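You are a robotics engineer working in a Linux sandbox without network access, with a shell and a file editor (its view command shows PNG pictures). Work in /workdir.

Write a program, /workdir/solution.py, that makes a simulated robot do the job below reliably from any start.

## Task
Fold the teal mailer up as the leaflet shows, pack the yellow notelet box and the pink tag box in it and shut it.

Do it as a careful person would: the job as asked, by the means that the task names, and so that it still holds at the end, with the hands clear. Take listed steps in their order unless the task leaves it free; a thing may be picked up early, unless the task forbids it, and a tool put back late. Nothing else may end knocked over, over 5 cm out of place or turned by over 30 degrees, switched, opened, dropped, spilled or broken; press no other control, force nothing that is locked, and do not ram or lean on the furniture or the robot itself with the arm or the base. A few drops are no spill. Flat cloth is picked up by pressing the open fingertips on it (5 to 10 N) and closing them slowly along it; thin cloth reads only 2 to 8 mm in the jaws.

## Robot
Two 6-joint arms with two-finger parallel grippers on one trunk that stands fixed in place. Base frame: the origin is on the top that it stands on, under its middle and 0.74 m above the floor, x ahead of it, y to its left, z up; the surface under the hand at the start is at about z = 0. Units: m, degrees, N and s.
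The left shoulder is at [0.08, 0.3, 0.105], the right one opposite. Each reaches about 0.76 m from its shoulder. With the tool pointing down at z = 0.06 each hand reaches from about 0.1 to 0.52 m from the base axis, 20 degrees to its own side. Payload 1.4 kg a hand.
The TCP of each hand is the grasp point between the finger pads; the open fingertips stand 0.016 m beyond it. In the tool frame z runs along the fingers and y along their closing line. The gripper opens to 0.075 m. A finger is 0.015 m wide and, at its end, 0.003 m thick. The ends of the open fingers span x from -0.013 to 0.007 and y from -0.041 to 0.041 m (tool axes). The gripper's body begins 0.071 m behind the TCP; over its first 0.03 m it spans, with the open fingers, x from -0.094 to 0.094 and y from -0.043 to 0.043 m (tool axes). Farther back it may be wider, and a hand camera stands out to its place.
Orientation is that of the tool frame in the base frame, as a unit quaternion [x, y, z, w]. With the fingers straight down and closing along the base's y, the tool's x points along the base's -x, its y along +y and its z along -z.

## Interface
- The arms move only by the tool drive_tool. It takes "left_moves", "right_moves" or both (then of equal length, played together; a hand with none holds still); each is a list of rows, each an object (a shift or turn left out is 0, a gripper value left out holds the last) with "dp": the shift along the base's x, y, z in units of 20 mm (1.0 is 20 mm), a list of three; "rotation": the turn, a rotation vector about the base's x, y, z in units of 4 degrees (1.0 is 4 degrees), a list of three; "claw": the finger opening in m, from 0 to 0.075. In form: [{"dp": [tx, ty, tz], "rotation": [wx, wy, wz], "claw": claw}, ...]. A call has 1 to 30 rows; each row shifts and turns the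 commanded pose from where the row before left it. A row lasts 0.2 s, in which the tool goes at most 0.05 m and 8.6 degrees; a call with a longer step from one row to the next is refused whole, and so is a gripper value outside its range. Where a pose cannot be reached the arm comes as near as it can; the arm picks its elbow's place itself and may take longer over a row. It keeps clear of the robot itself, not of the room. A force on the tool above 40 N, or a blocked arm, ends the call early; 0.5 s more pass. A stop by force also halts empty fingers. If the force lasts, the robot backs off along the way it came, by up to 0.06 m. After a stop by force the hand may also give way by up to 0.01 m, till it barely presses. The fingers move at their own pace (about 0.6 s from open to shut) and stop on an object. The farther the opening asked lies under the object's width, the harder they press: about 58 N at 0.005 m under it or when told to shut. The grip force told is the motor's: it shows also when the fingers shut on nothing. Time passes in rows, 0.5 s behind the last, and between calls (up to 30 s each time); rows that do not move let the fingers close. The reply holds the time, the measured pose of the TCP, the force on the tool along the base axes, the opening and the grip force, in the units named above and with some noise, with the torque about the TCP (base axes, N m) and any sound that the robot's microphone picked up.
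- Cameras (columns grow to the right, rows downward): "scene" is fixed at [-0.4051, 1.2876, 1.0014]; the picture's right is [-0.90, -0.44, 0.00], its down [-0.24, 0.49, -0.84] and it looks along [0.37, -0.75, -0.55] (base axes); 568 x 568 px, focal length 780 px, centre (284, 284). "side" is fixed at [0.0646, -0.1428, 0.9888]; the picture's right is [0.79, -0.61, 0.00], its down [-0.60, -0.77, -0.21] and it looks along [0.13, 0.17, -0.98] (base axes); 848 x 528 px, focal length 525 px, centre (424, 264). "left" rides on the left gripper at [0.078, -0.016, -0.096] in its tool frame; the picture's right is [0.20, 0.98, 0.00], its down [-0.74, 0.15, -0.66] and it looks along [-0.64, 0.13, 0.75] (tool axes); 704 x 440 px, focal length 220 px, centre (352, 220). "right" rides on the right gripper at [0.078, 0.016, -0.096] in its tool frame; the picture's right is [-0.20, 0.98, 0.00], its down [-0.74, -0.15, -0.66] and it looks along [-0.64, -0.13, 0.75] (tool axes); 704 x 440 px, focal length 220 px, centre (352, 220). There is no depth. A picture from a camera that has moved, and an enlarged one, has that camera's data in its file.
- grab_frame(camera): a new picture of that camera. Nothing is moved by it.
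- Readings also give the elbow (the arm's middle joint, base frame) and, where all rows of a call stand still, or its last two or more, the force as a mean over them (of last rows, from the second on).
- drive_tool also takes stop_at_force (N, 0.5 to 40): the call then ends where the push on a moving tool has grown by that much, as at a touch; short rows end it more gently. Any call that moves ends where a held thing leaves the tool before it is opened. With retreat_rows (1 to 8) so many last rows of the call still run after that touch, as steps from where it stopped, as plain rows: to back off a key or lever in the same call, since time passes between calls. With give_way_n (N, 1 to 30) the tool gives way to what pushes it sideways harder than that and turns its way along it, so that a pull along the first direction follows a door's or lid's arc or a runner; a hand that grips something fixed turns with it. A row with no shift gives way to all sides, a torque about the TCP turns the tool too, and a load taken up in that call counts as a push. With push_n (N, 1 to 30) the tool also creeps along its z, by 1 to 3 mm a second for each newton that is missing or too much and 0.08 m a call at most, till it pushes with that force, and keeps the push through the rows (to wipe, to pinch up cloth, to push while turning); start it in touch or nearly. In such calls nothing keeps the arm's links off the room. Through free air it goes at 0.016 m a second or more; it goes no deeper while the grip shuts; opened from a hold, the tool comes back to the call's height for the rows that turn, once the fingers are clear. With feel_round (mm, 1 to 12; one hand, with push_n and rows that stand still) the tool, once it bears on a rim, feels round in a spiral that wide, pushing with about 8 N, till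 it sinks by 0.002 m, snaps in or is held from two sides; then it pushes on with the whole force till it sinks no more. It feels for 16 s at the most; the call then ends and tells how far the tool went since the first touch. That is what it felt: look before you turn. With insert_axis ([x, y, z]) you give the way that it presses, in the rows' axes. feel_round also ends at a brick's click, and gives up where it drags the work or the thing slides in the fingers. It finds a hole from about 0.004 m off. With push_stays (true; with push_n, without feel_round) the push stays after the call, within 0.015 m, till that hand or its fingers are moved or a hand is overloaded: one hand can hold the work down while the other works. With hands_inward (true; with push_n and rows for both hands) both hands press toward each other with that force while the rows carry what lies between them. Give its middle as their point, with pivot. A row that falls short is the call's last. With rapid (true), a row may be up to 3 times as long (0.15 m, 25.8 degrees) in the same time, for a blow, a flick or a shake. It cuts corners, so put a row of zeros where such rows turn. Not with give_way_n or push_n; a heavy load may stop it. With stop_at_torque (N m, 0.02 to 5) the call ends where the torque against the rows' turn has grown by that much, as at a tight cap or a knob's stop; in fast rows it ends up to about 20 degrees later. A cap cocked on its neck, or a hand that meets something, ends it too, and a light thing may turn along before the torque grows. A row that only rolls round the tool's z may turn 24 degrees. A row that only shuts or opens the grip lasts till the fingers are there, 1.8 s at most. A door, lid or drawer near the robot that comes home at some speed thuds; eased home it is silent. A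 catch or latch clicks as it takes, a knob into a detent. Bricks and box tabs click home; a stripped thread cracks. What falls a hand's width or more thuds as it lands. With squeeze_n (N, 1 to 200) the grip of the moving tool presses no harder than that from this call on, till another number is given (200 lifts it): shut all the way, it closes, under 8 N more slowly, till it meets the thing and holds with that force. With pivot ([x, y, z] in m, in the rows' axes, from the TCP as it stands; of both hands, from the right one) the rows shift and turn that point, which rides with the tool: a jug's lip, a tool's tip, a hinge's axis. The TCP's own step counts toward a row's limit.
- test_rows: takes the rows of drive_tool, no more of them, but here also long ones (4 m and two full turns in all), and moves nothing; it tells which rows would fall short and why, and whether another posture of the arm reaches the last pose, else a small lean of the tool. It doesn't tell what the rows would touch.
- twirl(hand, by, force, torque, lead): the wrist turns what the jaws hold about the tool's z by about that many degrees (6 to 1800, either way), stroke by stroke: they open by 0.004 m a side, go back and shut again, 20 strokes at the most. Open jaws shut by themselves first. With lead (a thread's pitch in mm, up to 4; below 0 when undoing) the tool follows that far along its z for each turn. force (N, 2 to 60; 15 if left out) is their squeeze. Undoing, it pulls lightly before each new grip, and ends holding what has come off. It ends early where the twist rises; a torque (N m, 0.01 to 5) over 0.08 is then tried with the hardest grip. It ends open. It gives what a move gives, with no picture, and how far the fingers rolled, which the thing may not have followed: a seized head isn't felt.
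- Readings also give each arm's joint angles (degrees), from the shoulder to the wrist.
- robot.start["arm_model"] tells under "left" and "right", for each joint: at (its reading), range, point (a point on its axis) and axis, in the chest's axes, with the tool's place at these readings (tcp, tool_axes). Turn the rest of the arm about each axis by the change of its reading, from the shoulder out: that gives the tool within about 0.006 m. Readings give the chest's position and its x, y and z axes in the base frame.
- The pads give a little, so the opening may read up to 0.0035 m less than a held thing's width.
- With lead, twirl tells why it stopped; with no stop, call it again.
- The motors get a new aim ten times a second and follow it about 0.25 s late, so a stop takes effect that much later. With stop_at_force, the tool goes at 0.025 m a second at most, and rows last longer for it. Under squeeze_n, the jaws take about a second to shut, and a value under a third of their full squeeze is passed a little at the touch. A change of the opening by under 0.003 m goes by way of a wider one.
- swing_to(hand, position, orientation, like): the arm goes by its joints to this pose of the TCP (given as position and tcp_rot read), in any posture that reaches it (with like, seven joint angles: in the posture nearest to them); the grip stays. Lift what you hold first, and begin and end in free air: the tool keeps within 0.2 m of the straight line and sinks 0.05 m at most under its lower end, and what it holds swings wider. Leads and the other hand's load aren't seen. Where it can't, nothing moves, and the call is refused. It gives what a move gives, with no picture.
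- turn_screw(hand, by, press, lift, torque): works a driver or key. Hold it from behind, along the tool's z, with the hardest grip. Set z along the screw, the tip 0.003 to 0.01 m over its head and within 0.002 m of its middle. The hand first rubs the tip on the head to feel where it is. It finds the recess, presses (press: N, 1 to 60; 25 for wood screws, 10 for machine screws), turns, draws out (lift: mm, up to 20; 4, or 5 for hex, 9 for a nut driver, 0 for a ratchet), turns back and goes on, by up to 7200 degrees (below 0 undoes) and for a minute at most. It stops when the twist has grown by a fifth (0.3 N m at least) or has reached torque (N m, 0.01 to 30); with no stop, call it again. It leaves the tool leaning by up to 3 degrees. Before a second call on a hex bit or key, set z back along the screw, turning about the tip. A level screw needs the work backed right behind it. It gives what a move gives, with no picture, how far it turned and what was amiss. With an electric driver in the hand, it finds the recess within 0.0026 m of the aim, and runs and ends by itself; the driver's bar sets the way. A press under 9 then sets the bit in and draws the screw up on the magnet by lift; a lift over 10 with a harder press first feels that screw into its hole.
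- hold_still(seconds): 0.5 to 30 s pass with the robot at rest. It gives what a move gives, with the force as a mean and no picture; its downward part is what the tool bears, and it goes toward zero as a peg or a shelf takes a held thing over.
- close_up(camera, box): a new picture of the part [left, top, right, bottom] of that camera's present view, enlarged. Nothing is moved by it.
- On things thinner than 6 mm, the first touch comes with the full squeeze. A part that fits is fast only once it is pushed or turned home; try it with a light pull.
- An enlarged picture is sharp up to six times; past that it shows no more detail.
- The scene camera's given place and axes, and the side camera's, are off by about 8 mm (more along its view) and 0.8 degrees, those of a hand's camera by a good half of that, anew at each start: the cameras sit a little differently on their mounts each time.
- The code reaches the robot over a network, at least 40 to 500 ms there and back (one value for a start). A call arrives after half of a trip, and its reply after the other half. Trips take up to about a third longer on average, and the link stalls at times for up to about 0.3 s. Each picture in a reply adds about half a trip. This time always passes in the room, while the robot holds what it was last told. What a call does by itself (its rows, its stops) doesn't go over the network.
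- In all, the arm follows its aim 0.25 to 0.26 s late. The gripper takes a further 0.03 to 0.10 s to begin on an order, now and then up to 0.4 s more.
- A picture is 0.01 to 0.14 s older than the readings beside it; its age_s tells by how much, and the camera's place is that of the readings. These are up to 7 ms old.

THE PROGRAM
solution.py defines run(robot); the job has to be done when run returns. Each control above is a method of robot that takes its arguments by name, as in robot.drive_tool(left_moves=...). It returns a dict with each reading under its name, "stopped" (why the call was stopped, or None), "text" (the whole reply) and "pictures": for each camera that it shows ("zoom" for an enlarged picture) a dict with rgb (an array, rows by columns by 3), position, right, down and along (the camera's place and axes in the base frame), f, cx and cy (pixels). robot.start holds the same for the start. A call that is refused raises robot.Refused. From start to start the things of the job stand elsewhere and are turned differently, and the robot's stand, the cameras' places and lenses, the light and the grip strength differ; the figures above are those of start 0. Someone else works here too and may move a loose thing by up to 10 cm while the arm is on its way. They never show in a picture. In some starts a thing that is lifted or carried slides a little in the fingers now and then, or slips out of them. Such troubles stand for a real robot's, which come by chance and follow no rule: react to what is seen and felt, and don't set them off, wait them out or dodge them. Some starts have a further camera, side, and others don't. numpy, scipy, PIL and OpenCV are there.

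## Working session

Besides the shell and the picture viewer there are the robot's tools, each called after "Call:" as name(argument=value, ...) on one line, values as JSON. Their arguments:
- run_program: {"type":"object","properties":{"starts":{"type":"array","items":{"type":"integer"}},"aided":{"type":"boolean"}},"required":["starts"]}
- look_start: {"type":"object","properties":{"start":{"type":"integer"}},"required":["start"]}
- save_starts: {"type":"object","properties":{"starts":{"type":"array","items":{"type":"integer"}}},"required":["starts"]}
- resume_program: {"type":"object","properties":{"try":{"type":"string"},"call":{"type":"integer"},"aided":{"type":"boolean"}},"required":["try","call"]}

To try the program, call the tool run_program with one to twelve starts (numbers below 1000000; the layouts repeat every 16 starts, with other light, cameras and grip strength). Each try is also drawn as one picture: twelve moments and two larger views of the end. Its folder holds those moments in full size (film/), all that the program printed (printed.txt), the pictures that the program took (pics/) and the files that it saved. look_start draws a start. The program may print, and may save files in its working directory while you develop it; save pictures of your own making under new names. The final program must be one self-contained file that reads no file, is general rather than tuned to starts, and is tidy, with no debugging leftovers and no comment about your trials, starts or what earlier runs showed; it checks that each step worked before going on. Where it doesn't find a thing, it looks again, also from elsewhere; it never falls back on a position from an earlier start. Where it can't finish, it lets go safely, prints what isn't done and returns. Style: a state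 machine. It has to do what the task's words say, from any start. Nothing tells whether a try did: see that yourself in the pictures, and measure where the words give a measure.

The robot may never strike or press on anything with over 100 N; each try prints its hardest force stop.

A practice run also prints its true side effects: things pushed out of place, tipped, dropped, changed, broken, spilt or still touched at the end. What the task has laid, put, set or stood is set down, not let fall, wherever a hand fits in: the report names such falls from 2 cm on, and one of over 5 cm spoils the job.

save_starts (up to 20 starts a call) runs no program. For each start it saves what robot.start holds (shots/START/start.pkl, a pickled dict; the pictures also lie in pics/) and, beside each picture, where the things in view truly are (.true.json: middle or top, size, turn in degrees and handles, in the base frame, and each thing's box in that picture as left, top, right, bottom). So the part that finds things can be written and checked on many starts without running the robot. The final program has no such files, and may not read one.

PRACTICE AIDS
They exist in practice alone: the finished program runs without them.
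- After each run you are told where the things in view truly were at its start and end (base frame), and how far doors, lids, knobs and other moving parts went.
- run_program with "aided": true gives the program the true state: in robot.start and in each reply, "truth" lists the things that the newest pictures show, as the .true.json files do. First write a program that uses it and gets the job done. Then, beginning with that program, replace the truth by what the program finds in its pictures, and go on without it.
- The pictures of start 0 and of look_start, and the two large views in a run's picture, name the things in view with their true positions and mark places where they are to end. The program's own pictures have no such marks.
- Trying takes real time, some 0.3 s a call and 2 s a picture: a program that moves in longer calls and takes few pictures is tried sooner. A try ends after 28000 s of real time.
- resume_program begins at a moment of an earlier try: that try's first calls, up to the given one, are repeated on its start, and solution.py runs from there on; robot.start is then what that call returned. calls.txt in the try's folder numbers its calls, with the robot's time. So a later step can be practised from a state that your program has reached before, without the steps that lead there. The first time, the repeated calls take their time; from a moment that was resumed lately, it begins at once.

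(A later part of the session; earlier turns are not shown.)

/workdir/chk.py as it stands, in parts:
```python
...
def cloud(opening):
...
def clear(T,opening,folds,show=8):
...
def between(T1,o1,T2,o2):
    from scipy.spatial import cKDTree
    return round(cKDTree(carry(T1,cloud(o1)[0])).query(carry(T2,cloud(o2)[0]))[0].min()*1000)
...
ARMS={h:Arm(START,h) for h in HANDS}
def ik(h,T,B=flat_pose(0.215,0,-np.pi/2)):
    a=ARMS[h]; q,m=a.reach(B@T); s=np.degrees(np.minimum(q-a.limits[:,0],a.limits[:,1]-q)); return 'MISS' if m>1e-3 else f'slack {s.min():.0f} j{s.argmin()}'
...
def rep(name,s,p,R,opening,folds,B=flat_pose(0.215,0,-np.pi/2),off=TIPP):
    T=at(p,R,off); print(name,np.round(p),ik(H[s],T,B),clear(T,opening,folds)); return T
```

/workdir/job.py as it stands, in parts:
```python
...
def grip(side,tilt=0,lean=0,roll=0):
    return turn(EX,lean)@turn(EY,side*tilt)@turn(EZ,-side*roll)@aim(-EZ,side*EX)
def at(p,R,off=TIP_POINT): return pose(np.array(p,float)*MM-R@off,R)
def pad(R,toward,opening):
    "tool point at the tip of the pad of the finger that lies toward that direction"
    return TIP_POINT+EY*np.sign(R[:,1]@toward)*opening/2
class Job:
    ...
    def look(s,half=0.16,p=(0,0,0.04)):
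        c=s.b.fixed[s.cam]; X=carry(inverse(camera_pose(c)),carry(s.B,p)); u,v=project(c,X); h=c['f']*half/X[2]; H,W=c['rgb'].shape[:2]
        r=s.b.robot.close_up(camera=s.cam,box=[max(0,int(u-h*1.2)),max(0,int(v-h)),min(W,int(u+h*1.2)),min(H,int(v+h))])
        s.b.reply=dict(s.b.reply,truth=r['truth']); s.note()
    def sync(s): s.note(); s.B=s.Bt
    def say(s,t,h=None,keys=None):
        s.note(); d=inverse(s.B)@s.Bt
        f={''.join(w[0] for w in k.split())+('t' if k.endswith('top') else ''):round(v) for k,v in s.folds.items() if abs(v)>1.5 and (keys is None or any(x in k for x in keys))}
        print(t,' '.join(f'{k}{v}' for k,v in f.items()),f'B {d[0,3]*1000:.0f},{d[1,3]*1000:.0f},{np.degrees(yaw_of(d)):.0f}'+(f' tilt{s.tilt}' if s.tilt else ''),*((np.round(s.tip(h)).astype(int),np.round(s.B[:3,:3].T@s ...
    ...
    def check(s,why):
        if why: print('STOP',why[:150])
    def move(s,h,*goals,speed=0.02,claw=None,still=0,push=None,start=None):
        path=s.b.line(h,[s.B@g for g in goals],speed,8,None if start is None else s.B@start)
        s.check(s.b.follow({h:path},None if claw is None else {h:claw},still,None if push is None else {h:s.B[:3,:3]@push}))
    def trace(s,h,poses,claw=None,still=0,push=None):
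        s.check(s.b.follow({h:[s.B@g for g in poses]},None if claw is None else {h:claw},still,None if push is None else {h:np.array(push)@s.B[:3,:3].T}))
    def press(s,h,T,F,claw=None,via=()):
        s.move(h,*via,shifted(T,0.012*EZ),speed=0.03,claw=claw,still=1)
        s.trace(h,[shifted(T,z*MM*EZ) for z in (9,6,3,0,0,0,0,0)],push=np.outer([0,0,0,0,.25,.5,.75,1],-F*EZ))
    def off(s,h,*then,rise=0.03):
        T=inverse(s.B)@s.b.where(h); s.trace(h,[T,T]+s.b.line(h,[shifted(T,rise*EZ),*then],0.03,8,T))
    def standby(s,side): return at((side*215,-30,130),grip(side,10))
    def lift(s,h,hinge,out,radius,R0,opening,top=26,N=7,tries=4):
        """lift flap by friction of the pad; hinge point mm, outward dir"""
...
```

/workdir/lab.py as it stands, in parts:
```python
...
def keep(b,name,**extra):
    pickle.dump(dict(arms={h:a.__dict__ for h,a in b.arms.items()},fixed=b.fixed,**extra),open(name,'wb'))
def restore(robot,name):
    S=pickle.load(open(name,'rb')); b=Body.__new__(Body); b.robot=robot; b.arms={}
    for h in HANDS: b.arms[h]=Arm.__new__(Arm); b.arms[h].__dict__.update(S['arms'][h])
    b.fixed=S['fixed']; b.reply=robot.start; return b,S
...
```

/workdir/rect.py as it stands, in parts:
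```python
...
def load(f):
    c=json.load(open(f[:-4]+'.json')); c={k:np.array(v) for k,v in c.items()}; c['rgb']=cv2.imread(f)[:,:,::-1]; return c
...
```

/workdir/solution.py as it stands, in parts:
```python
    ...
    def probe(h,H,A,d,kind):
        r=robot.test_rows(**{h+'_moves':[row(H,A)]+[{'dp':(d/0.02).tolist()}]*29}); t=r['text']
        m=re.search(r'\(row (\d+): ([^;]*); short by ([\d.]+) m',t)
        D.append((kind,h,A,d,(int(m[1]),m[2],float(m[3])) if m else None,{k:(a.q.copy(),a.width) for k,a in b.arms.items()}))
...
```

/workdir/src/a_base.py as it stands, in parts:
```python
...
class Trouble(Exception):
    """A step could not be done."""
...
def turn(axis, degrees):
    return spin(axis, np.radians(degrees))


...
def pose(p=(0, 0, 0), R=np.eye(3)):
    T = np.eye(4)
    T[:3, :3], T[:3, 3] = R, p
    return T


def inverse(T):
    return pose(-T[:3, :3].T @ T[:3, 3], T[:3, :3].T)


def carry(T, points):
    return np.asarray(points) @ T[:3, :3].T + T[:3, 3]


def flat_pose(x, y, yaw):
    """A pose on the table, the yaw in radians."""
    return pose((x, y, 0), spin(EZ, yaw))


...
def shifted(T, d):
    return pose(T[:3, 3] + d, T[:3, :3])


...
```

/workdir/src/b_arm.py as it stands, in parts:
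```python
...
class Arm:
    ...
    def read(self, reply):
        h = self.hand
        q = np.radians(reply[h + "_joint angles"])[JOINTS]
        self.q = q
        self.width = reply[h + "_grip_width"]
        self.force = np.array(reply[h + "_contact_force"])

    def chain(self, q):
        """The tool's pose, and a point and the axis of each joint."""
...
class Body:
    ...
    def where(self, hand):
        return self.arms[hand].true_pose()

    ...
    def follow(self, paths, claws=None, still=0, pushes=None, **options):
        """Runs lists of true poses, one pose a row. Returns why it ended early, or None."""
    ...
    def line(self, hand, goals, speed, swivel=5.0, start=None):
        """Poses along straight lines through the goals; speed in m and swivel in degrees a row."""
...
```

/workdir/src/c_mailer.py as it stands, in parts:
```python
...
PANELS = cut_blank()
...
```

```bash
cd /workdir; cat > d2.py <<'EOF'
from chk import *
from scipy.spatial import cKDTree
D=pickle.load(open('runs/017_start6/probe.pkl','rb'))
P,G=cloud(0); k=G!='cam'
rows=[];arm=[]
for kind,h,A,d,m,st in D:
    if not m or 'meet' not in m[1] or m[0]==1: continue
    T=shifted(A,d*(m[0]-1.5)); X=carry(T,P)
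    if kind=='post':
        r=np.hypot(X[:,0],X[:,1]); i=np.where(k,r,9).argmin(); c=r[~k].min()
        rows.append((round(A[2,3]*1000),round(r[i]*1000),G[i],np.round(X[i]*1000).astype(int).tolist(),round(c*1000),round(m[2]*1000)))
    else:
        T2=ARMS['right'].chain(st['right'][0])[0]; Y=carry(T2,P); dd,ii=cKDTree(Y[k]).query(X[k]); i=dd.argmin(); arm.append((round(dd[i]*1000),str(G[k][i]),str(G[k][ii[i]]),round(cKDTree(Y).query(X)[0].min()*1000)))
for r in sorted(rows): print(*r,end=' | ')
print(); print(sorted(arm))
EOF
python3 d2.py
```

```text
16 14 body [12, -8, 123] 84 6 | 16 24 body [23, 7, 91] 118 4 | 16 25 body [10, 22, 87] 62 8 | 16 25 body [23, 8, 87] 64 7 | 16 25 body [25, -4, 87] 64 6 | 16 25 body [25, -2, 87] 72 7 | 16 25 body [25, -1, 108] 66 8 | 16 26 body [23, 13, 92] 70 8 | 16 26 body [25, -9, 87] 69 5 | 16 26 body [26, 3, 87] 76 5 | 16 27 body [22, -15, 87] 77 5 | 16 28 body [27, 4, 87] 73 6 | 16 28 body [28, 2, 109] 62 6 | 16 29 body [21, 20, 87] 111 6 | 16 34 body [19, -28, 87] 104 4 | 60 3 finger [2, 1, 146] 99 7 | 60 4 body [-4, -1, 153] 84 9 | 60 5 body [5, -1, 156] 54 8 | 60 6 body [5, -4, 131] 53 3 | 60 7 body [3, 6, 131] 94 4 | 60 7 body [6, 2, 140] 93 9 | 60 13 body [12, -3, 131] 49 6 | 60 17 body [17, 1, 131] 44 6 | 60 19 body [19, 2, 145] 76 4 | 60 26 body [25, 8, 134] 69 3 | 60 28 body [-15, 23, 150] 101 8 | 60 33 body [17, 28, 139] 82 8 | 60 47 body [29, 36, 144] 101 5 | 120 1 finger [0, -1, 164] 17 9 | 120 1 finger [0, -1, 190] 22 8 | 120 1 finger [1, 0, 174] 21 3 | 120 1 finger [1, 0, 176] 30 8 | 120 2 body [0, 2, 211] 71 4 | 120 2 finger [-2, -1, 179] 81 6 | 120 2 finger [0, 2, 174] 23 4 | 120 2 finger [2, -1, 169] 27 8 | 120 3 body [-3, 2, 191] 28 7 | 120 3 body [-2, 3, 191] 70 6 | 120 3 finger [-1, 2, 164] 20 6 | 120 4 body [4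, 0, 214] 93 5 | 120 4 finger [3, -1, 174] 64 9 | 120 5 body [5, -1, 213] 67 4 | 120 24 body [-6, 23, 212] 95 9 | 120 53 body [-25, 47, 191] 112 6 | 200 0 finger [0, 0, 273] 56 3 | 200 1 finger [0, -1, 245] 53 9 | 
[(1, 'body', 'body', 1), (1, 'body', 'body', 1), (1, 'body', 'body', 1), (1, 'body', 'body', 1), (1, 'body', 'body', 1), (1, 'body', 'body', 1), (1, 'body', 'body', 1), (1, 'body', 'finger', 1), (1, 'finger', 'finger', 1), (2, 'body', 'body', 2), (2, 'body', 'body', 2), (2, 'body', 'body', 2), (2, 'body', 'body', 2), (2, 'body', 'body', 2), (2, 'body', 'body', 2), (2, 'body', 'finger', 2), (2, 'body', 'finger', 2), (2, 'body', 'finger', 2), (2, 'finger', 'finger', 2), (2, 'finger', 'finger', 2), (2, 'finger', 'finger', 2), (3, 'body', 'body', 3), (3, 'body', 'body', 3), (3, 'body', 'body', 3), (3, 'body', 'body', 3), (3, 'body', 'body', 3), (3, 'body', 'finger', 3), (3, 'finger', 'body', 3), (3, 'finger', 'body', 3), (3, 'finger', 'finger', 3), (4, 'body', 'body', 4), (4, 'body', 'body', 4), (4, 'body', 'body', 4), (4, 'body', 'body', 4), (4, 'body', 'body', 4), (4, 'body', 'body', 4), (8, 'body', 'body', 8), (9, 'body', 'body', 4), (9, 'body', 'body', 7), (10, 'body', 'body', 10), (10, 'body', 'body', 10), (12, 'body', 'body', 12), (13, 'body', 'body', 13), (23, 'body', 'body', 23), (30, 'body', 'body', 30)]
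```

```bash
cd /workdir
python3 - <<'EOF'
import re
s=open('/workdir/job.py').read()
s=s.replace("def at(p,R,off=TIP_POINT): return pose(np.array(p,float)*MM-R@off,R)","def at(p,R,off=TIP_POINT): return pose(np.array(p,float)*MM-R@off+0.005*abs(R[2,0])*EZ,R)")
s=s.replace("        if why: print('STOP',why[:150])","        if why: raise Trouble(why)")
open('/workdir/job.py','w').write(s)
EOF
cat > solution.py <<'EOF'
import sys; sys.path.insert(0,'/workdir')
from job import *
def run(robot):
    b,S=restore(robot,'/workdir/runs/006_start6/state.pkl'); j=Job(b); j.B=flat_pose(0.148,0.029,np.radians(-101.8))
    j.move('left',j.standby(-1),speed=0.04)
    j.press('right',at((-45,10,2),grip(1,35,-15)),15,claw=0,via=[at((-45,10,50),grip(1,35,-15))]); j.look(); j.say('held','right')
    R0=grip(-1,22); u0=-66; hinge=np.array([u0,-56.5,0]); op=0.04
    P,r=j.lift('left',hinge,-EY,58,R0,op)
    j.look(0.1,(-0.05,-0.06,0.03))
    A=[(30,r,5,6),(35,r,8,5),(40,r,11,4),(46,r,14,3),(52,r-2,15,2),(60,r-6,14,2),(68,r-12,12,2),(76,r-18,8,2),(83,r-22,4,2),(88,r-24,0,2)]
    j.trace('left',[P(a,rr,t) for a,rr,t,f in A],push=[EY*f for a,rr,t,f in A],still=1); j.say('raised','left')
    T=at((u0,-56.5,30),R0)
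    ops=np.linspace(op,0,6)[1:]
    j.trace('left',[at((u0,-58,30),R0,pad(R0,-EY,o)) for o in ops[:-1]]+[T]*3,claw=ops); j.say(f"grasped {b.arms['left'].width}",'left')
    j.off('right',j.standby(1)); j.look(); j.sync()
    G=inverse(j.B)@b.where('left'); G=pose(G[:3,3],R0)
    def drag(to):
        path=[X@G for X in b.line('left',[to],0.008,4,j.B)]; j.check(b.follow({'left':path},still=1)); j.B=to; j.say('dragged','left')
    drag(flat_pose(0.15,0,-np.pi/2)); j.sync()
    j.press('right',at((45,96,2),grip(1,40,-8)),15,via=[at((45,96,50),grip(1,40,-8))])
    pv=PANELS['back wall'].pivot
    def tilted(a):
        Rf=turn(EX,-a); M=pose(pv-Rf@pv,Rf); f=carry(M,PANELS['front wall'].pivot); Rt=turn(EX,-0.45*a)
        return pose(f,Rt)@shifted(G,-PANELS['front wall'].pivot)
    j.trace('left',[tilted(a) for a in np.arange(0,46,3)]); j.say('tilt45','left')
    j.trace('left',[tilted(a) for a in np.arange(48,88,4)],still=1); j.say('tilt85','left'); j.look()
    j.trace('left',[tilted(a) for a in np.r_[np.arange(80,0,-5),0]],still=1); j.say('down','left')
    j.off('right',at((120,70,40),grip(1,45,0)),j.standby(1),rise=0.012); j.say('off'); j.look(); j.sync()
    G=inverse(j.B)@b.where('left'); G=pose(G[:3,3],R0)
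    drag(flat_pose(0.215,0,-np.pi/2))
    j.trace('left',[G]*3,claw=0.07); j.off('left',j.standby(-1),rise=0.06); j.look(); j.say('free')
    keep(b,'state.pkl')
EOF
```

```text
(no output)
```

Call:
resume_program(try="runs/006_start6", call=36, aided=true)

```text
start 6: the program crashed; ended at 97 s after 5 calls; force stops 0; side effects: order box is still touched; picture: runs/018_start6/film.png
truly, at the start (base frame, m): teal mailer middle [0.148, 0.029, 0.002], turned -102.0 degrees; yellow notelet box middle [0.258, 0.342, 0.009], turned -118.0 degrees; teal mailer inside top [0.152, 0.028, 0.003], turned -102.0 degrees; pink tag box middle [0.237, -0.314, 0.009], turned 84.0 degrees; teal mailer left lid wing middle [0.335, 0.09, 0.002], turned to 0.0 degrees (shut 90.0, open 0.0); teal mailer right lid wing middle [0.295, -0.102, 0.002], turned to 0.0 degrees (shut 90.0, open 0.0); teal mailer left back ear middle [0.253, 0.119, 0.002], turned to 0.0 degrees (shut 90.0, open 0.0); teal mailer left inner wall middle [0.185, 0.206, 0.002], turned to 0.0 degrees (shut 90.0, open 0.0); teal mailer left wall top middle [0.179, 0.175, 0.002], turned to 0.0 degrees (shut 90.0, open 0.0); teal mailer left outer wall middle [0.172, 0.144, 0.002], turned to -0.0 degrees (shut 90.0, open 0.0); teal mailer tuck flap middle [0.393, -0.022, 0.002], turned to -0.0 degrees (shut 90.0, open 0.0); teal mailer right back ear middle [0.208, -0.096, 0.002], turned to 0.0 degrees (shut 90.0, open 0.0); mailer leaflet middle [0.556, 0.011, 0.133], turned -80.0 degrees; teal mailer lid middle [0.314, -0.006, 0.002], turned to -0.0 degrees (shut 90.0, open 0.0); teal mailer right inner wall middle [0.111, -0.149, 0.002], turned to 0.0 degrees (shut 90.0, open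 0.0); teal mailer back wall middle [0.232, 0.011, 0.002], turned to -0.0 degrees (shut 90.0, open 0.0)
truly, at the end (base frame, m): teal mailer middle [0.149, 0.03, 0.002], turned -102.0 degrees; yellow notelet box middle [0.258, 0.342, 0.009], turned -118.0 degrees; teal mailer inside top [0.153, 0.029, 0.003], turned -102.0 degrees; pink tag box middle [0.237, -0.314, 0.009], turned 84.0 degrees; teal mailer back wall middle [0.232, 0.012, 0.002], turned to 0.0 degrees (shut 90.0, open 0.0); teal mailer left outer wall middle [0.173, 0.145, 0.002], turned to 0.0 degrees (shut 90.0, open 0.0); teal mailer left front ear middle [0.089, 0.154, 0.002], turned to 0.0 degrees (shut 90.0, open 0.0); teal mailer left back ear middle [0.253, 0.12, 0.002], turned to 0.0 degrees (shut 90.0, open 0.0); teal mailer front wall middle [0.065, 0.047, 0.002], turned to 0.0 degrees (shut 90.0, open 0.0); teal mailer left wall top middle [0.179, 0.176, 0.002], turned to -0.0 degrees (shut 90.0, open 0.0); teal mailer left inner wall middle [0.186, 0.207, 0.002], turned to -0.0 degrees (shut 90.0, open 0.0); teal mailer right outer wall middle [0.125, -0.085, 0.002], turned to 0.0 degrees (shut 90.0, open 0.0); teal mailer lid middle [0.314, -0.005, 0.002], turned to -0.0 degrees (shut 90.0, open 0.0); teal mailer right back ear middle [0.208, -0.095, 0.002], turned to 0.0 degrees (shut 90.0, open 0.0); teal mailer left lid wing middle [0.335, 0.091, 0.002], turned to 0.0 degrees (shut 90.0, open 0.0); teal mailer right front ear middle [0.044, -0.061, 0.002], turned to -0.0 degrees (shut 90.0, open 0.0)
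truly, parts that move: teal mailer left lid wing turns from 90 (shut) to 0 (open) degrees: 0 at the start, 0 to 0 on the way, 0 at the end; teal mailer right lid wing turns from 90 (shut) to 0 (open) degrees: 0 at the start, 0 to 0 on the way, 0 at the end; teal mailer left back ear turns from 90 (shut) to 0 (open) degrees: 0 at the start, 0 to 0 on the way, 0 at the end; teal mailer left inner wall turns from 90 (shut) to 0 (open) degrees: 0 at the start, 0 to 0 on the way, -0 at the end; teal mailer left wall top turns from 90 (shut) to 0 (open) degrees: 0 at the start, 0 to 0 on the way, -0 at the end; teal mailer left outer wall turns from 90 (shut) to 0 (open) degrees: -0 at the start, -0 to -0 on the way, 0 at the end; teal mailer tuck flap turns from 90 (shut) to 0 (open) degrees: -0 at the start, -0 to -0 on the way, -0 at the end; teal mailer right back ear turns from 90 (shut) to 0 (open) degrees: 0 at the start, 0 to 0 on the way, 0 at the end
held  B -1,1,-0 [-40   9   2] [ 1 -1 20]
Traceback (most recent call last):
  File "solution.py", line 8, in run
    P,r=j.lift('left',hinge,-EY,58,R0,op)
        ~~~~~~^^^^^^^^^^^^^^^^^^^^^^^^^^^
  File "/workdir/job.py", line 53, in lift
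    s.press(h,T,3,claw=opening,via=[shifted(T,0.035*EZ)]); z0=s.tip(h,off)
    ~~~~~~~^^^^^^^^^^^^^^^^^^^^^^^^^^^^^^^^^^^^^^^^^^^^^^
  File "/workdir/job.py", line 41, in press
    s.move(h,*via,shifted(T,0.012*EZ),speed=0.03,claw=claw,still=1)
    ~~~~~~^^^^^^^^^^^^^^^^^^^^^^^^^^^^^^^^^^^^^^^^^^^^^^^^^^^^^^^^^
  File "/workdir/job.py", line 37, in move
    s.check(s.b.follow({h:path},None if claw is None else {h:claw},still,None if push is None else {h:s.B[:3,:3]@push}))
    ~~~~~~~^^^^^^^^^^^^^^^^^^^^^^^^^^^^^^^^^^^^^^^^^^^^^^^^^^^^^^^^^^^^^^^^^^^^^^^^^^^^^^^^^^^^^^^^^^^^^^^^^^^^^^^^^^^^^
  File "/workdir/job.py", line 34, in check
    if why: raise Trouble(why)
            ^^^^^^^^^^^^^^^^^^
lab.Trouble: left hand out of reach, approached as far as the arm can: row 4 (row 4: the arm would meet the robot's body; short by 0.005 m and 0.0 degrees)
```

```bash
cd /workdir; ls
```

```text
__pycache__
cal0.py
chk.py
d1.py
d2.py
dev.py
fr.py
fr2.py
geo.py
job.py
kin.py
lab.py
m.py
pics
rect.py
runs
shots
shp.py
solution.py
src
start0
top.py
v
vis.py
```

```bash
cd /workdir; cat src/a_base.py src/b_arm.py src/c_mailer.py
```

```text
import cv2
import numpy as np
from scipy.ndimage import map_coordinates
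from scipy.spatial.transform import Rotation

HANDS = ("left", "right")
MM = 0.001
EX, EY, EZ = np.eye(3)


class Trouble(Exception):
    """A step could not be done."""


# ---------------------------------------------------------------- geometry

def unit(v):
    v = np.asarray(v, float)
    return v / (np.linalg.norm(v) + 1e-12)


def spin(axis, angle):
    """Rotation about a unit axis, the angle in radians."""
    x, y, z = axis
    c, s = np.cos(angle), np.sin(angle)
    t = 1 - c
    return np.array([[t * x * x + c, t * x * y - s * z, t * x * z + s * y],
                     [t * x * y + s * z, t * y * y + c, t * y * z - s * x],
                     [t * x * z - s * y, t * y * z + s * x, t * z * z + c]])


def turn(axis, degrees):
    return spin(axis, np.radians(degrees))


def exp_rot(v):
    return spin(unit(v), np.linalg.norm(v))


def log_rot(R):
    v = 0.5 * np.array([R[2, 1] - R[1, 2], R[0, 2] - R[2, 0], R[1, 0] - R[0, 1]])
    s, c = np.linalg.norm(v), 0.5 * (np.trace(R) - 1)
    if c < -0.99:
        return Rotation.from_matrix(R).as_rotvec()
    return v if s < 1e-9 else v * np.arctan2(s, c) / s


def pose(p=(0, 0, 0), R=np.eye(3)):
    T = np.eye(4)
    T[:3, :3], T[:3, 3] = R, p
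    return T


def inverse(T):
    return pose(-T[:3, :3].T @ T[:3, 3], T[:3, :3].T)


def carry(T, points):
    return np.asarray(points) @ T[:3, :3].T + T[:3, 3]


def flat_pose(x, y, yaw):
    """A pose on the table, the yaw in radians."""
    return pose((x, y, 0), spin(EZ, yaw))


def yaw_of(T):
    return np.arctan2(T[1, 0], T[0, 0])


def gap(A, B):
    """Shift and rotation vector that lead from pose A to pose B."""
    return np.r_[B[:3, 3] - A[:3, 3], log_rot(B[:3, :3] @ A[:3, :3].T)]


def blend(A, B, share):
    g = gap(A, B) * share
    return pose(A[:3, 3] + g[:3], exp_rot(g[3:]) @ A[:3, :3])


def shifted(T, d):
    return pose(T[:3, 3] + d, T[:3, :3])


def cross(a, b):
    """Cross product over the last axis."""
    return np.stack([a[..., 1] * b[..., 2] - a[..., 2] * b[..., 1],
                     a[..., 2] * b[..., 0] - a[..., 0] * b[..., 2],
                     a[..., 0] * b[..., 1] - a[..., 1] * b[..., 0]], -1)


def camera_pose(picture):
    R = np.stack([picture["right"], picture["down"], picture["along"]], 1)
    U, _, V = np.linalg.svd(R)
    return pose(picture["position"], U @ V)


def project(picture, X):
    """Pixels of points given in the camera's frame."""
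    z = np.maximum(X[..., 2], 1e-3)
    return np.stack([picture["cx"] + picture["f"] * X[..., 0] / z,
                     picture["cy"] + picture["f"] * X[..., 1] / z], -1)


# ---------------------------------------------------------------- arms

JOINTS = [0, 1, 3, 4, 5, 6]
TIP = 0.016                                  # fingertips beyond the TCP
STIFFNESS = np.array([80.0, 80.0, 80.0, 10.0, 10.0, 10.0])
TIP_POINT = np.array([-0.0015, 0, TIP])
FRICTION = np.radians([0.55, 0.9, 1.1, 1.3, 1.25, 1.25])

# What the readings miss: joint offsets, base shift, sag, backlash and the camera's mount.
OFFSET, BASE, SAG, LASH, MOUNT = slice(0, 6), slice(6, 9), slice(9, 15), slice(15, 21), slice(21, 27)
ERROR_SPREAD = np.r_[np.radians([1.5, 1.0, 1.0, 3.0, 2.0, 2.5]), [0.012] * 3,
                     np.radians([0.001, 0.05, 0.1, 0.5, 0.5, 0.5]), np.radians([0.08] * 6),
                     [0.003] * 3, np.radians([0.5] * 3)]
ERROR_MEAN = np.r_[np.zeros(9), np.radians([0, 0.02, 0.0, 0.5, 0.6, 0.3]),
                   -np.radians([0.1, 0.03, 0.05, 0.15, 0.17, 0.25]), np.zeros(6)]


class Arm:
    """Kinematics of one arm, as read and as it truly stands."""

    def __init__(self, start, hand):
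        model, chest = start["arm_model"][hand], np.array(start["chest position"])
        self.hand = hand
        self.zero = np.radians(model["at"])[JOINTS]
        self.limits = np.radians(model["range"])[JOINTS]
        self.points = np.array(model["point"])[JOINTS] + chest
        self.axes = np.array([unit(a) for a in np.array(model["axis"])[JOINTS]])
        U, _, V = np.linalg.svd(np.array(model["tool_axes"]).T)
        self.tool = pose(np.array(model["tcp"]) + chest, U @ V)
        self.foot = self.points[0] * [1, 1, 0]
        self.error = ERROR_MEAN.copy()
        self.heading = np.zeros(6)           # which way each joint last went, -1 to 1
        self.friction = FRICTION.copy()
        self.bias = np.zeros(6)
        self.command = None
        self.claw = start[hand + "_grip_width"]
        self.q = self.zero.copy()
        self.read(start)
        self.mount = inverse(self.chain(self.q)[0]) @ camera_pose(start["pictures"][hand])

    def read(self, reply):
        h = self.hand
        q = np.radians(reply[h + "_joint angles"])[JOINTS]
        self.q = q
        self.width = reply[h + "_grip_width"]
        self.force = np.array(reply[h + "_contact_force"])

    def chain(self, q):
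        """The tool's pose, and a point and the axis of each joint."""
        R, t = np.eye(3), np.zeros(3)
        points, axes = np.empty((6, 3)), np.empty((6, 3))
        for j, angle in enumerate(q - self.zero):
            points[j], axes[j] = R @ self.points[j] + t, R @ self.axes[j]
            R = R @ spin(self.axes[j], angle)
            t = points[j] - R @ self.points[j]
        return pose(t, R) @ self.tool, points, axes

    def weight(self, q):
        """Rough gravity torque at each joint."""
        T, P, A = self.chain(q)
        centres = np.array([P[0], (P[1] + P[2]) / 2, (P[2] + P[3]) / 2, P[4], P[5], carry(T, (-0.04, 0, -0.09))])
        loads = -9.81 * np.array([0, 1.2, 1.0, 0.45, 0.4, 0.6])
        total = np.cumsum(loads[::-1])[::-1]
        lever = np.cumsum((centres * loads[:, None])[::-1], 0)[::-1] - P * total[:, None]
        return A[:, 0] * lever[:, 1] - A[:, 1] * lever[:, 0]

    def bend(self, q, heading):
        e = self.error
        return e[OFFSET] + e[SAG] * self.weight(q) + e[LASH] * heading

    def true_pose(self, q=None, heading=None):
        q = self.q if q is None else q
        heading = self.heading if heading is None else heading
        return shifted(self.chain(q + self.bend(q, heading))[0], self.error[BASE])

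    def true_mount(self):
        e = self.error[MOUNT]
        return self.mount @ pose(e[:3], exp_rot(e[3:]))

    def solve(self, goal, q):
        """Joint angles near q for a pose as read, and what is left of the miss."""
        q = q.copy()
        for _ in range(40):
            T, P, A = self.chain(q)
            miss = gap(T, goal)
            if np.abs(miss).max() < 2e-5:
                break
            J = np.vstack([cross(A, T[:3, 3] - P).T, A.T])
            step = np.linalg.solve(J.T @ J + 1e-6 * np.eye(6), J.T @ miss)
            q += step * min(1, 0.4 / np.abs(step).max())
        return q, np.abs(miss).max()

    def seed(self, goal):
        """A posture with the elbow up from which to solve for a pose."""
        wrist = carry(goal, (-0.044, 0, -0.17)) - self.foot
        return np.r_[np.arctan2(wrist[1], wrist[0]) * self.axes[0, 2], np.radians([15, 95, 55, 90, 0])]

    def reach(self, goal, q=None):
        """Readings at which the tool truly stands at the goal, and the miss."""
        q = self.seed(goal) if q is None else q + self.error[OFFSET]
        bent, miss = self.solve(shifted(goal, -self.error[BASE]), q)
        bent[5] = (bent[5] + np.pi) % (2 * np.pi) - np.pi
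        return bent - self.bend(bent - self.error[OFFSET], 0), miss

    def torques(self, q, force):
        """Joint torques that make the fingertips push with this force."""
        T, P, A = self.chain(q)
        return cross(A, carry(T, TIP_POINT) - P) @ force

    def slack(self, q):
        """Degrees to the nearest end of a joint's range."""
        return np.degrees(np.minimum(q - self.limits[:, 0], self.limits[:, 1] - q).min())


class Body:
    """Drives both arms along true poses, leading each joint by its friction."""

    def __init__(self, robot):
        self.robot = robot
        self.arms = {h: Arm(robot.start, h) for h in HANDS}
        self.reply = robot.start

    def take(self, reply):
        self.reply = reply
        for arm in self.arms.values():
            before = arm.q
            arm.read(reply)
            if arm.command is None:
                arm.heading = np.clip(arm.heading + (arm.q - before) / np.radians(0.3), -1, 1)
        return reply

    def where(self, hand):
        return self.arms[hand].true_pose()

    def swing(self, hand, goal):
        arm = self.arms[hand]
        q, _ = arm.reach(goal)
        T = arm.chain(q)[0]
        arm.command = None
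        self.take(self.robot.swing_to(hand=hand, position=T[:3, 3].tolist(),
                                      orientation=Rotation.from_matrix(T[:3, :3]).as_quat().tolist(),
                                      like=np.insert(np.degrees(q), 2, 0).tolist()))
        arm.command, arm.aim = T, q

    def follow(self, paths, claws=None, still=0, pushes=None, **options):
        """Runs lists of true poses, one pose a row. Returns why it ended early, or None."""
        claws, pushes = claws or {}, pushes or {}
        count = max(len(p) for p in paths.values())
        plans = {}
        for hand, path in paths.items():
            arm = self.arms[hand]
            q, heading, plan = arm.q, arm.heading, []
            for k in range(count):
                goal, miss = arm.reach(path[min(k, len(path) - 1)], q)
                if miss > 1e-3:
                    raise Trouble(f"the {hand} hand cannot reach")
                heading = np.clip(heading + (goal - q) / np.radians(0.15), -1, 1)
                q = goal
                aim = q + (arm.friction - arm.error[LASH]) * heading - arm.bias
                if hand in pushes:
                    push = np.atleast_2d(pushes[hand])
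                    aim = aim + arm.torques(q, push[min(k, len(push) - 1)]) / STIFFNESS
                aim = np.clip(aim, arm.limits[:, 0] + 0.01, arm.limits[:, 1] - 0.01)
                plan.append((arm.chain(aim)[0], heading, aim))
            plans[hand] = plan
        rows, states = {h: [] for h in paths}, {h: [] for h in paths}
        last = {h: self.arms[h].command for h in paths}
        for k in range(count + still):
            steps = {h: gap(last[h], plans[h][min(k, count - 1)][0]) for h in paths}
            parts = max(int(max(np.linalg.norm(s[:3]) / 0.048, np.linalg.norm(s[3:]) / 0.147)) + 1
                        for s in steps.values())
            for hand, step in steps.items():
                row = {"dp": (step[:3] / parts / 0.02).tolist(),
                       "rotation": (np.degrees(step[3:]) / parts / 4).tolist()}
                if hand in claws:
                    claw = np.atleast_1d(claws[hand])
                    row["claw"] = self.arms[hand].claw = float(claw[min(k, len(claw) - 1)])
                state = plans[hand][min(k, count - 1)]
                rows[hand] += [row] * parts
                states[hand] += [(blend(last[hand], state[0], (i + 1) / parts),) + state[1:] for i in range(parts)]
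                last[hand] = state[0]
        total = len(next(iter(rows.values())))
        size = -(-total // -(-total // 30))
        for first in range(0, total, size):
            reply = self.take(self.robot.drive_tool(
                **{h + "_moves": r[first:first + size] for h, r in rows.items()}, **options))
            for hand in paths:
                arm = self.arms[hand]
                arm.command, arm.heading, arm.aim = states[hand][min(first + size, total) - 1]
            short = [k + ": " + reply[k] for k in reply if "out of reach" in k]
            if reply["stopped"] or short:
                for hand in HANDS if reply["stopped"] else paths:
                    arm = self.arms[hand]
                    arm.command, arm.aim = arm.chain(arm.q)[0], arm.q
                return reply["stopped"] or short[0]
        return None

    def line(self, hand, goals, speed, swivel=5.0, start=None):
        """Poses along straight lines through the goals; speed in m and swivel in degrees a row."""
        here, path = self.where(hand) if start is None else start, []
        for goal in goals:
            g = gap(here, goal)
            n = int(max(np.linalg.norm(g[:3]) / speed, np.degrees(np.linalg.norm(g[3:])) / swivel)) + 1
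            path += [blend(here, goal, (k + 1) / n) for k in range(n)]
            here = goal
        return path

    def move(self, hand, *goals, speed=0.02, claw=None, still=0, **options):
        return self.follow({hand: self.line(hand, goals, speed)}, None if claw is None else {hand: claw},
                           still, **options)

    def picture(self, camera):
        return self.robot.grab_frame(camera=camera)["pictures"][camera]



# ---------------------------------------------------------------- the mailer
# Its frame lies on the table under the middle of its floor: x along the front wall, y toward the lid.
# A side is -1 (left) or 1 (right), an end -1 (front) or 1 (back). Its measures are in mm.

CARD = 3.0
END_FOLD, SIDE_FOLD, EAR_FOLD, WING_FOLD = 56.5, 88.3, 85.0, 77.0
RIM_FOLD, LINER_FOLD, LINER_EDGE = 146.4, 153.1, 208.8
LID_FOLD, TUCK_FOLD = 114.4, 224.0
SIDES = ENDS = (-1, 1)
WALL_NAME = {-1: "front wall", 1: "back wall"}
SIDE_NAME = {-1: "left", 1: "right"}


def ear_name(side, end):
    return f"{SIDE_NAME[side]} {WALL_NAME[end].split()[0]} ear"


def strip_names(side):
    return [f"{SIDE_NAME[side]} {part}" for part in ("outer wall", "wall top", "inner wall")]


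def wing_name(side):
    return f"{SIDE_NAME[side]} lid wing"


class Panel:
    """A piece of the blank. It lies outward of its fold and turns up about it."""

    def __init__(self, parent, outward, fold, corners):
        corners = np.array(corners, float)
        following = np.roll(corners, -1, 0)
        if np.sum(corners[:, 0] * following[:, 1] - corners[:, 1] * following[:, 0]) < 0:
            corners = corners[::-1]
        self.parent, self.corners = parent, corners * MM
        self.axis = np.cross(outward, EZ)
        self.pivot = (fold * outward + CARD / 2 * EZ) * MM


def cut_blank():
    def mirrored(half, axis):
        flip = (-1, 1) if axis == 0 else (1, -1)
        return np.vstack([half, np.array(half)[::-1] * flip])

    wall = [(85.3, END_FOLD), (85.3, LID_FOLD)]
    notch = [(10.7, LID_FOLD), (7.6, 106.8), (2.5, 104.0)]
    ear = [(EAR_FOLD, 59.5), (133, 59.8), (137, 63.9), (137, 96.6), (112.3, 110.3), (EAR_FOLD, 112.3)]
    wing = [(WING_FOLD, 117), (84.6, 118.7), (91.3, 121.7), (101.3, 128.7), (113, 142.8), (125.7, 162.8),
            (125.7, 200.3), (WING_FOLD, 217.6)]
    tuck = [(72.5, TUCK_FOLD), (72.5, 252), (70.8, 261), (66, 268.8), (58.5, 273.7), (50, 275.5)]
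    strip = [(SIDE_FOLD, [(SIDE_FOLD, END_FOLD), (93.6, 57.8), (RIM_FOLD, 57.8)]),
             (RIM_FOLD, [(RIM_FOLD, 53.5), (LINER_FOLD, 53.5)]),
             (LINER_FOLD, [(LINER_FOLD, 53.3), (LINER_EDGE, 50.8)])]
    panels = {"floor": Panel(None, EY, 0, mirrored([(SIDE_FOLD, -END_FOLD), (SIDE_FOLD, END_FOLD)], 0)),
              "front wall": Panel("floor", -EY, END_FOLD, mirrored(wall + notch, 0) * (1, -1)),
              "back wall": Panel("floor", EY, END_FOLD, mirrored(wall, 0)),
              "lid": Panel("back wall", EY, LID_FOLD, mirrored([(77.5, LID_FOLD), (77.5, TUCK_FOLD)], 0)),
              "tuck flap": Panel("lid", EY, TUCK_FOLD, mirrored(tuck, 0))}
    for side in SIDES:
        for end in ENDS:
            panels[ear_name(side, end)] = Panel(WALL_NAME[end], side * EX, EAR_FOLD, np.array(ear) * (side, end))
        panels[wing_name(side)] = Panel("lid", side * EX, WING_FOLD, np.array(wing) * (side, 1))
        parent = "floor"
        for name, (fold, half) in zip(strip_names(side), strip):
            panels[name] = Panel(parent, side * EX, fold, mirrored(half, 1) * (side, 1))
            parent = name
    return panels


PANELS = cut_blank()


def panel_poses(folds):
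    """Where each panel has gone from its place in the flat blank, for fold angles in degrees."""
    poses = {"floor": np.eye(4)}
    for name, panel in PANELS.items():
        if panel.parent:
            R = turn(panel.axis, folds.get(name, 0))
            poses[name] = poses[panel.parent] @ pose(panel.pivot - R @ panel.pivot, R)
    return poses
```

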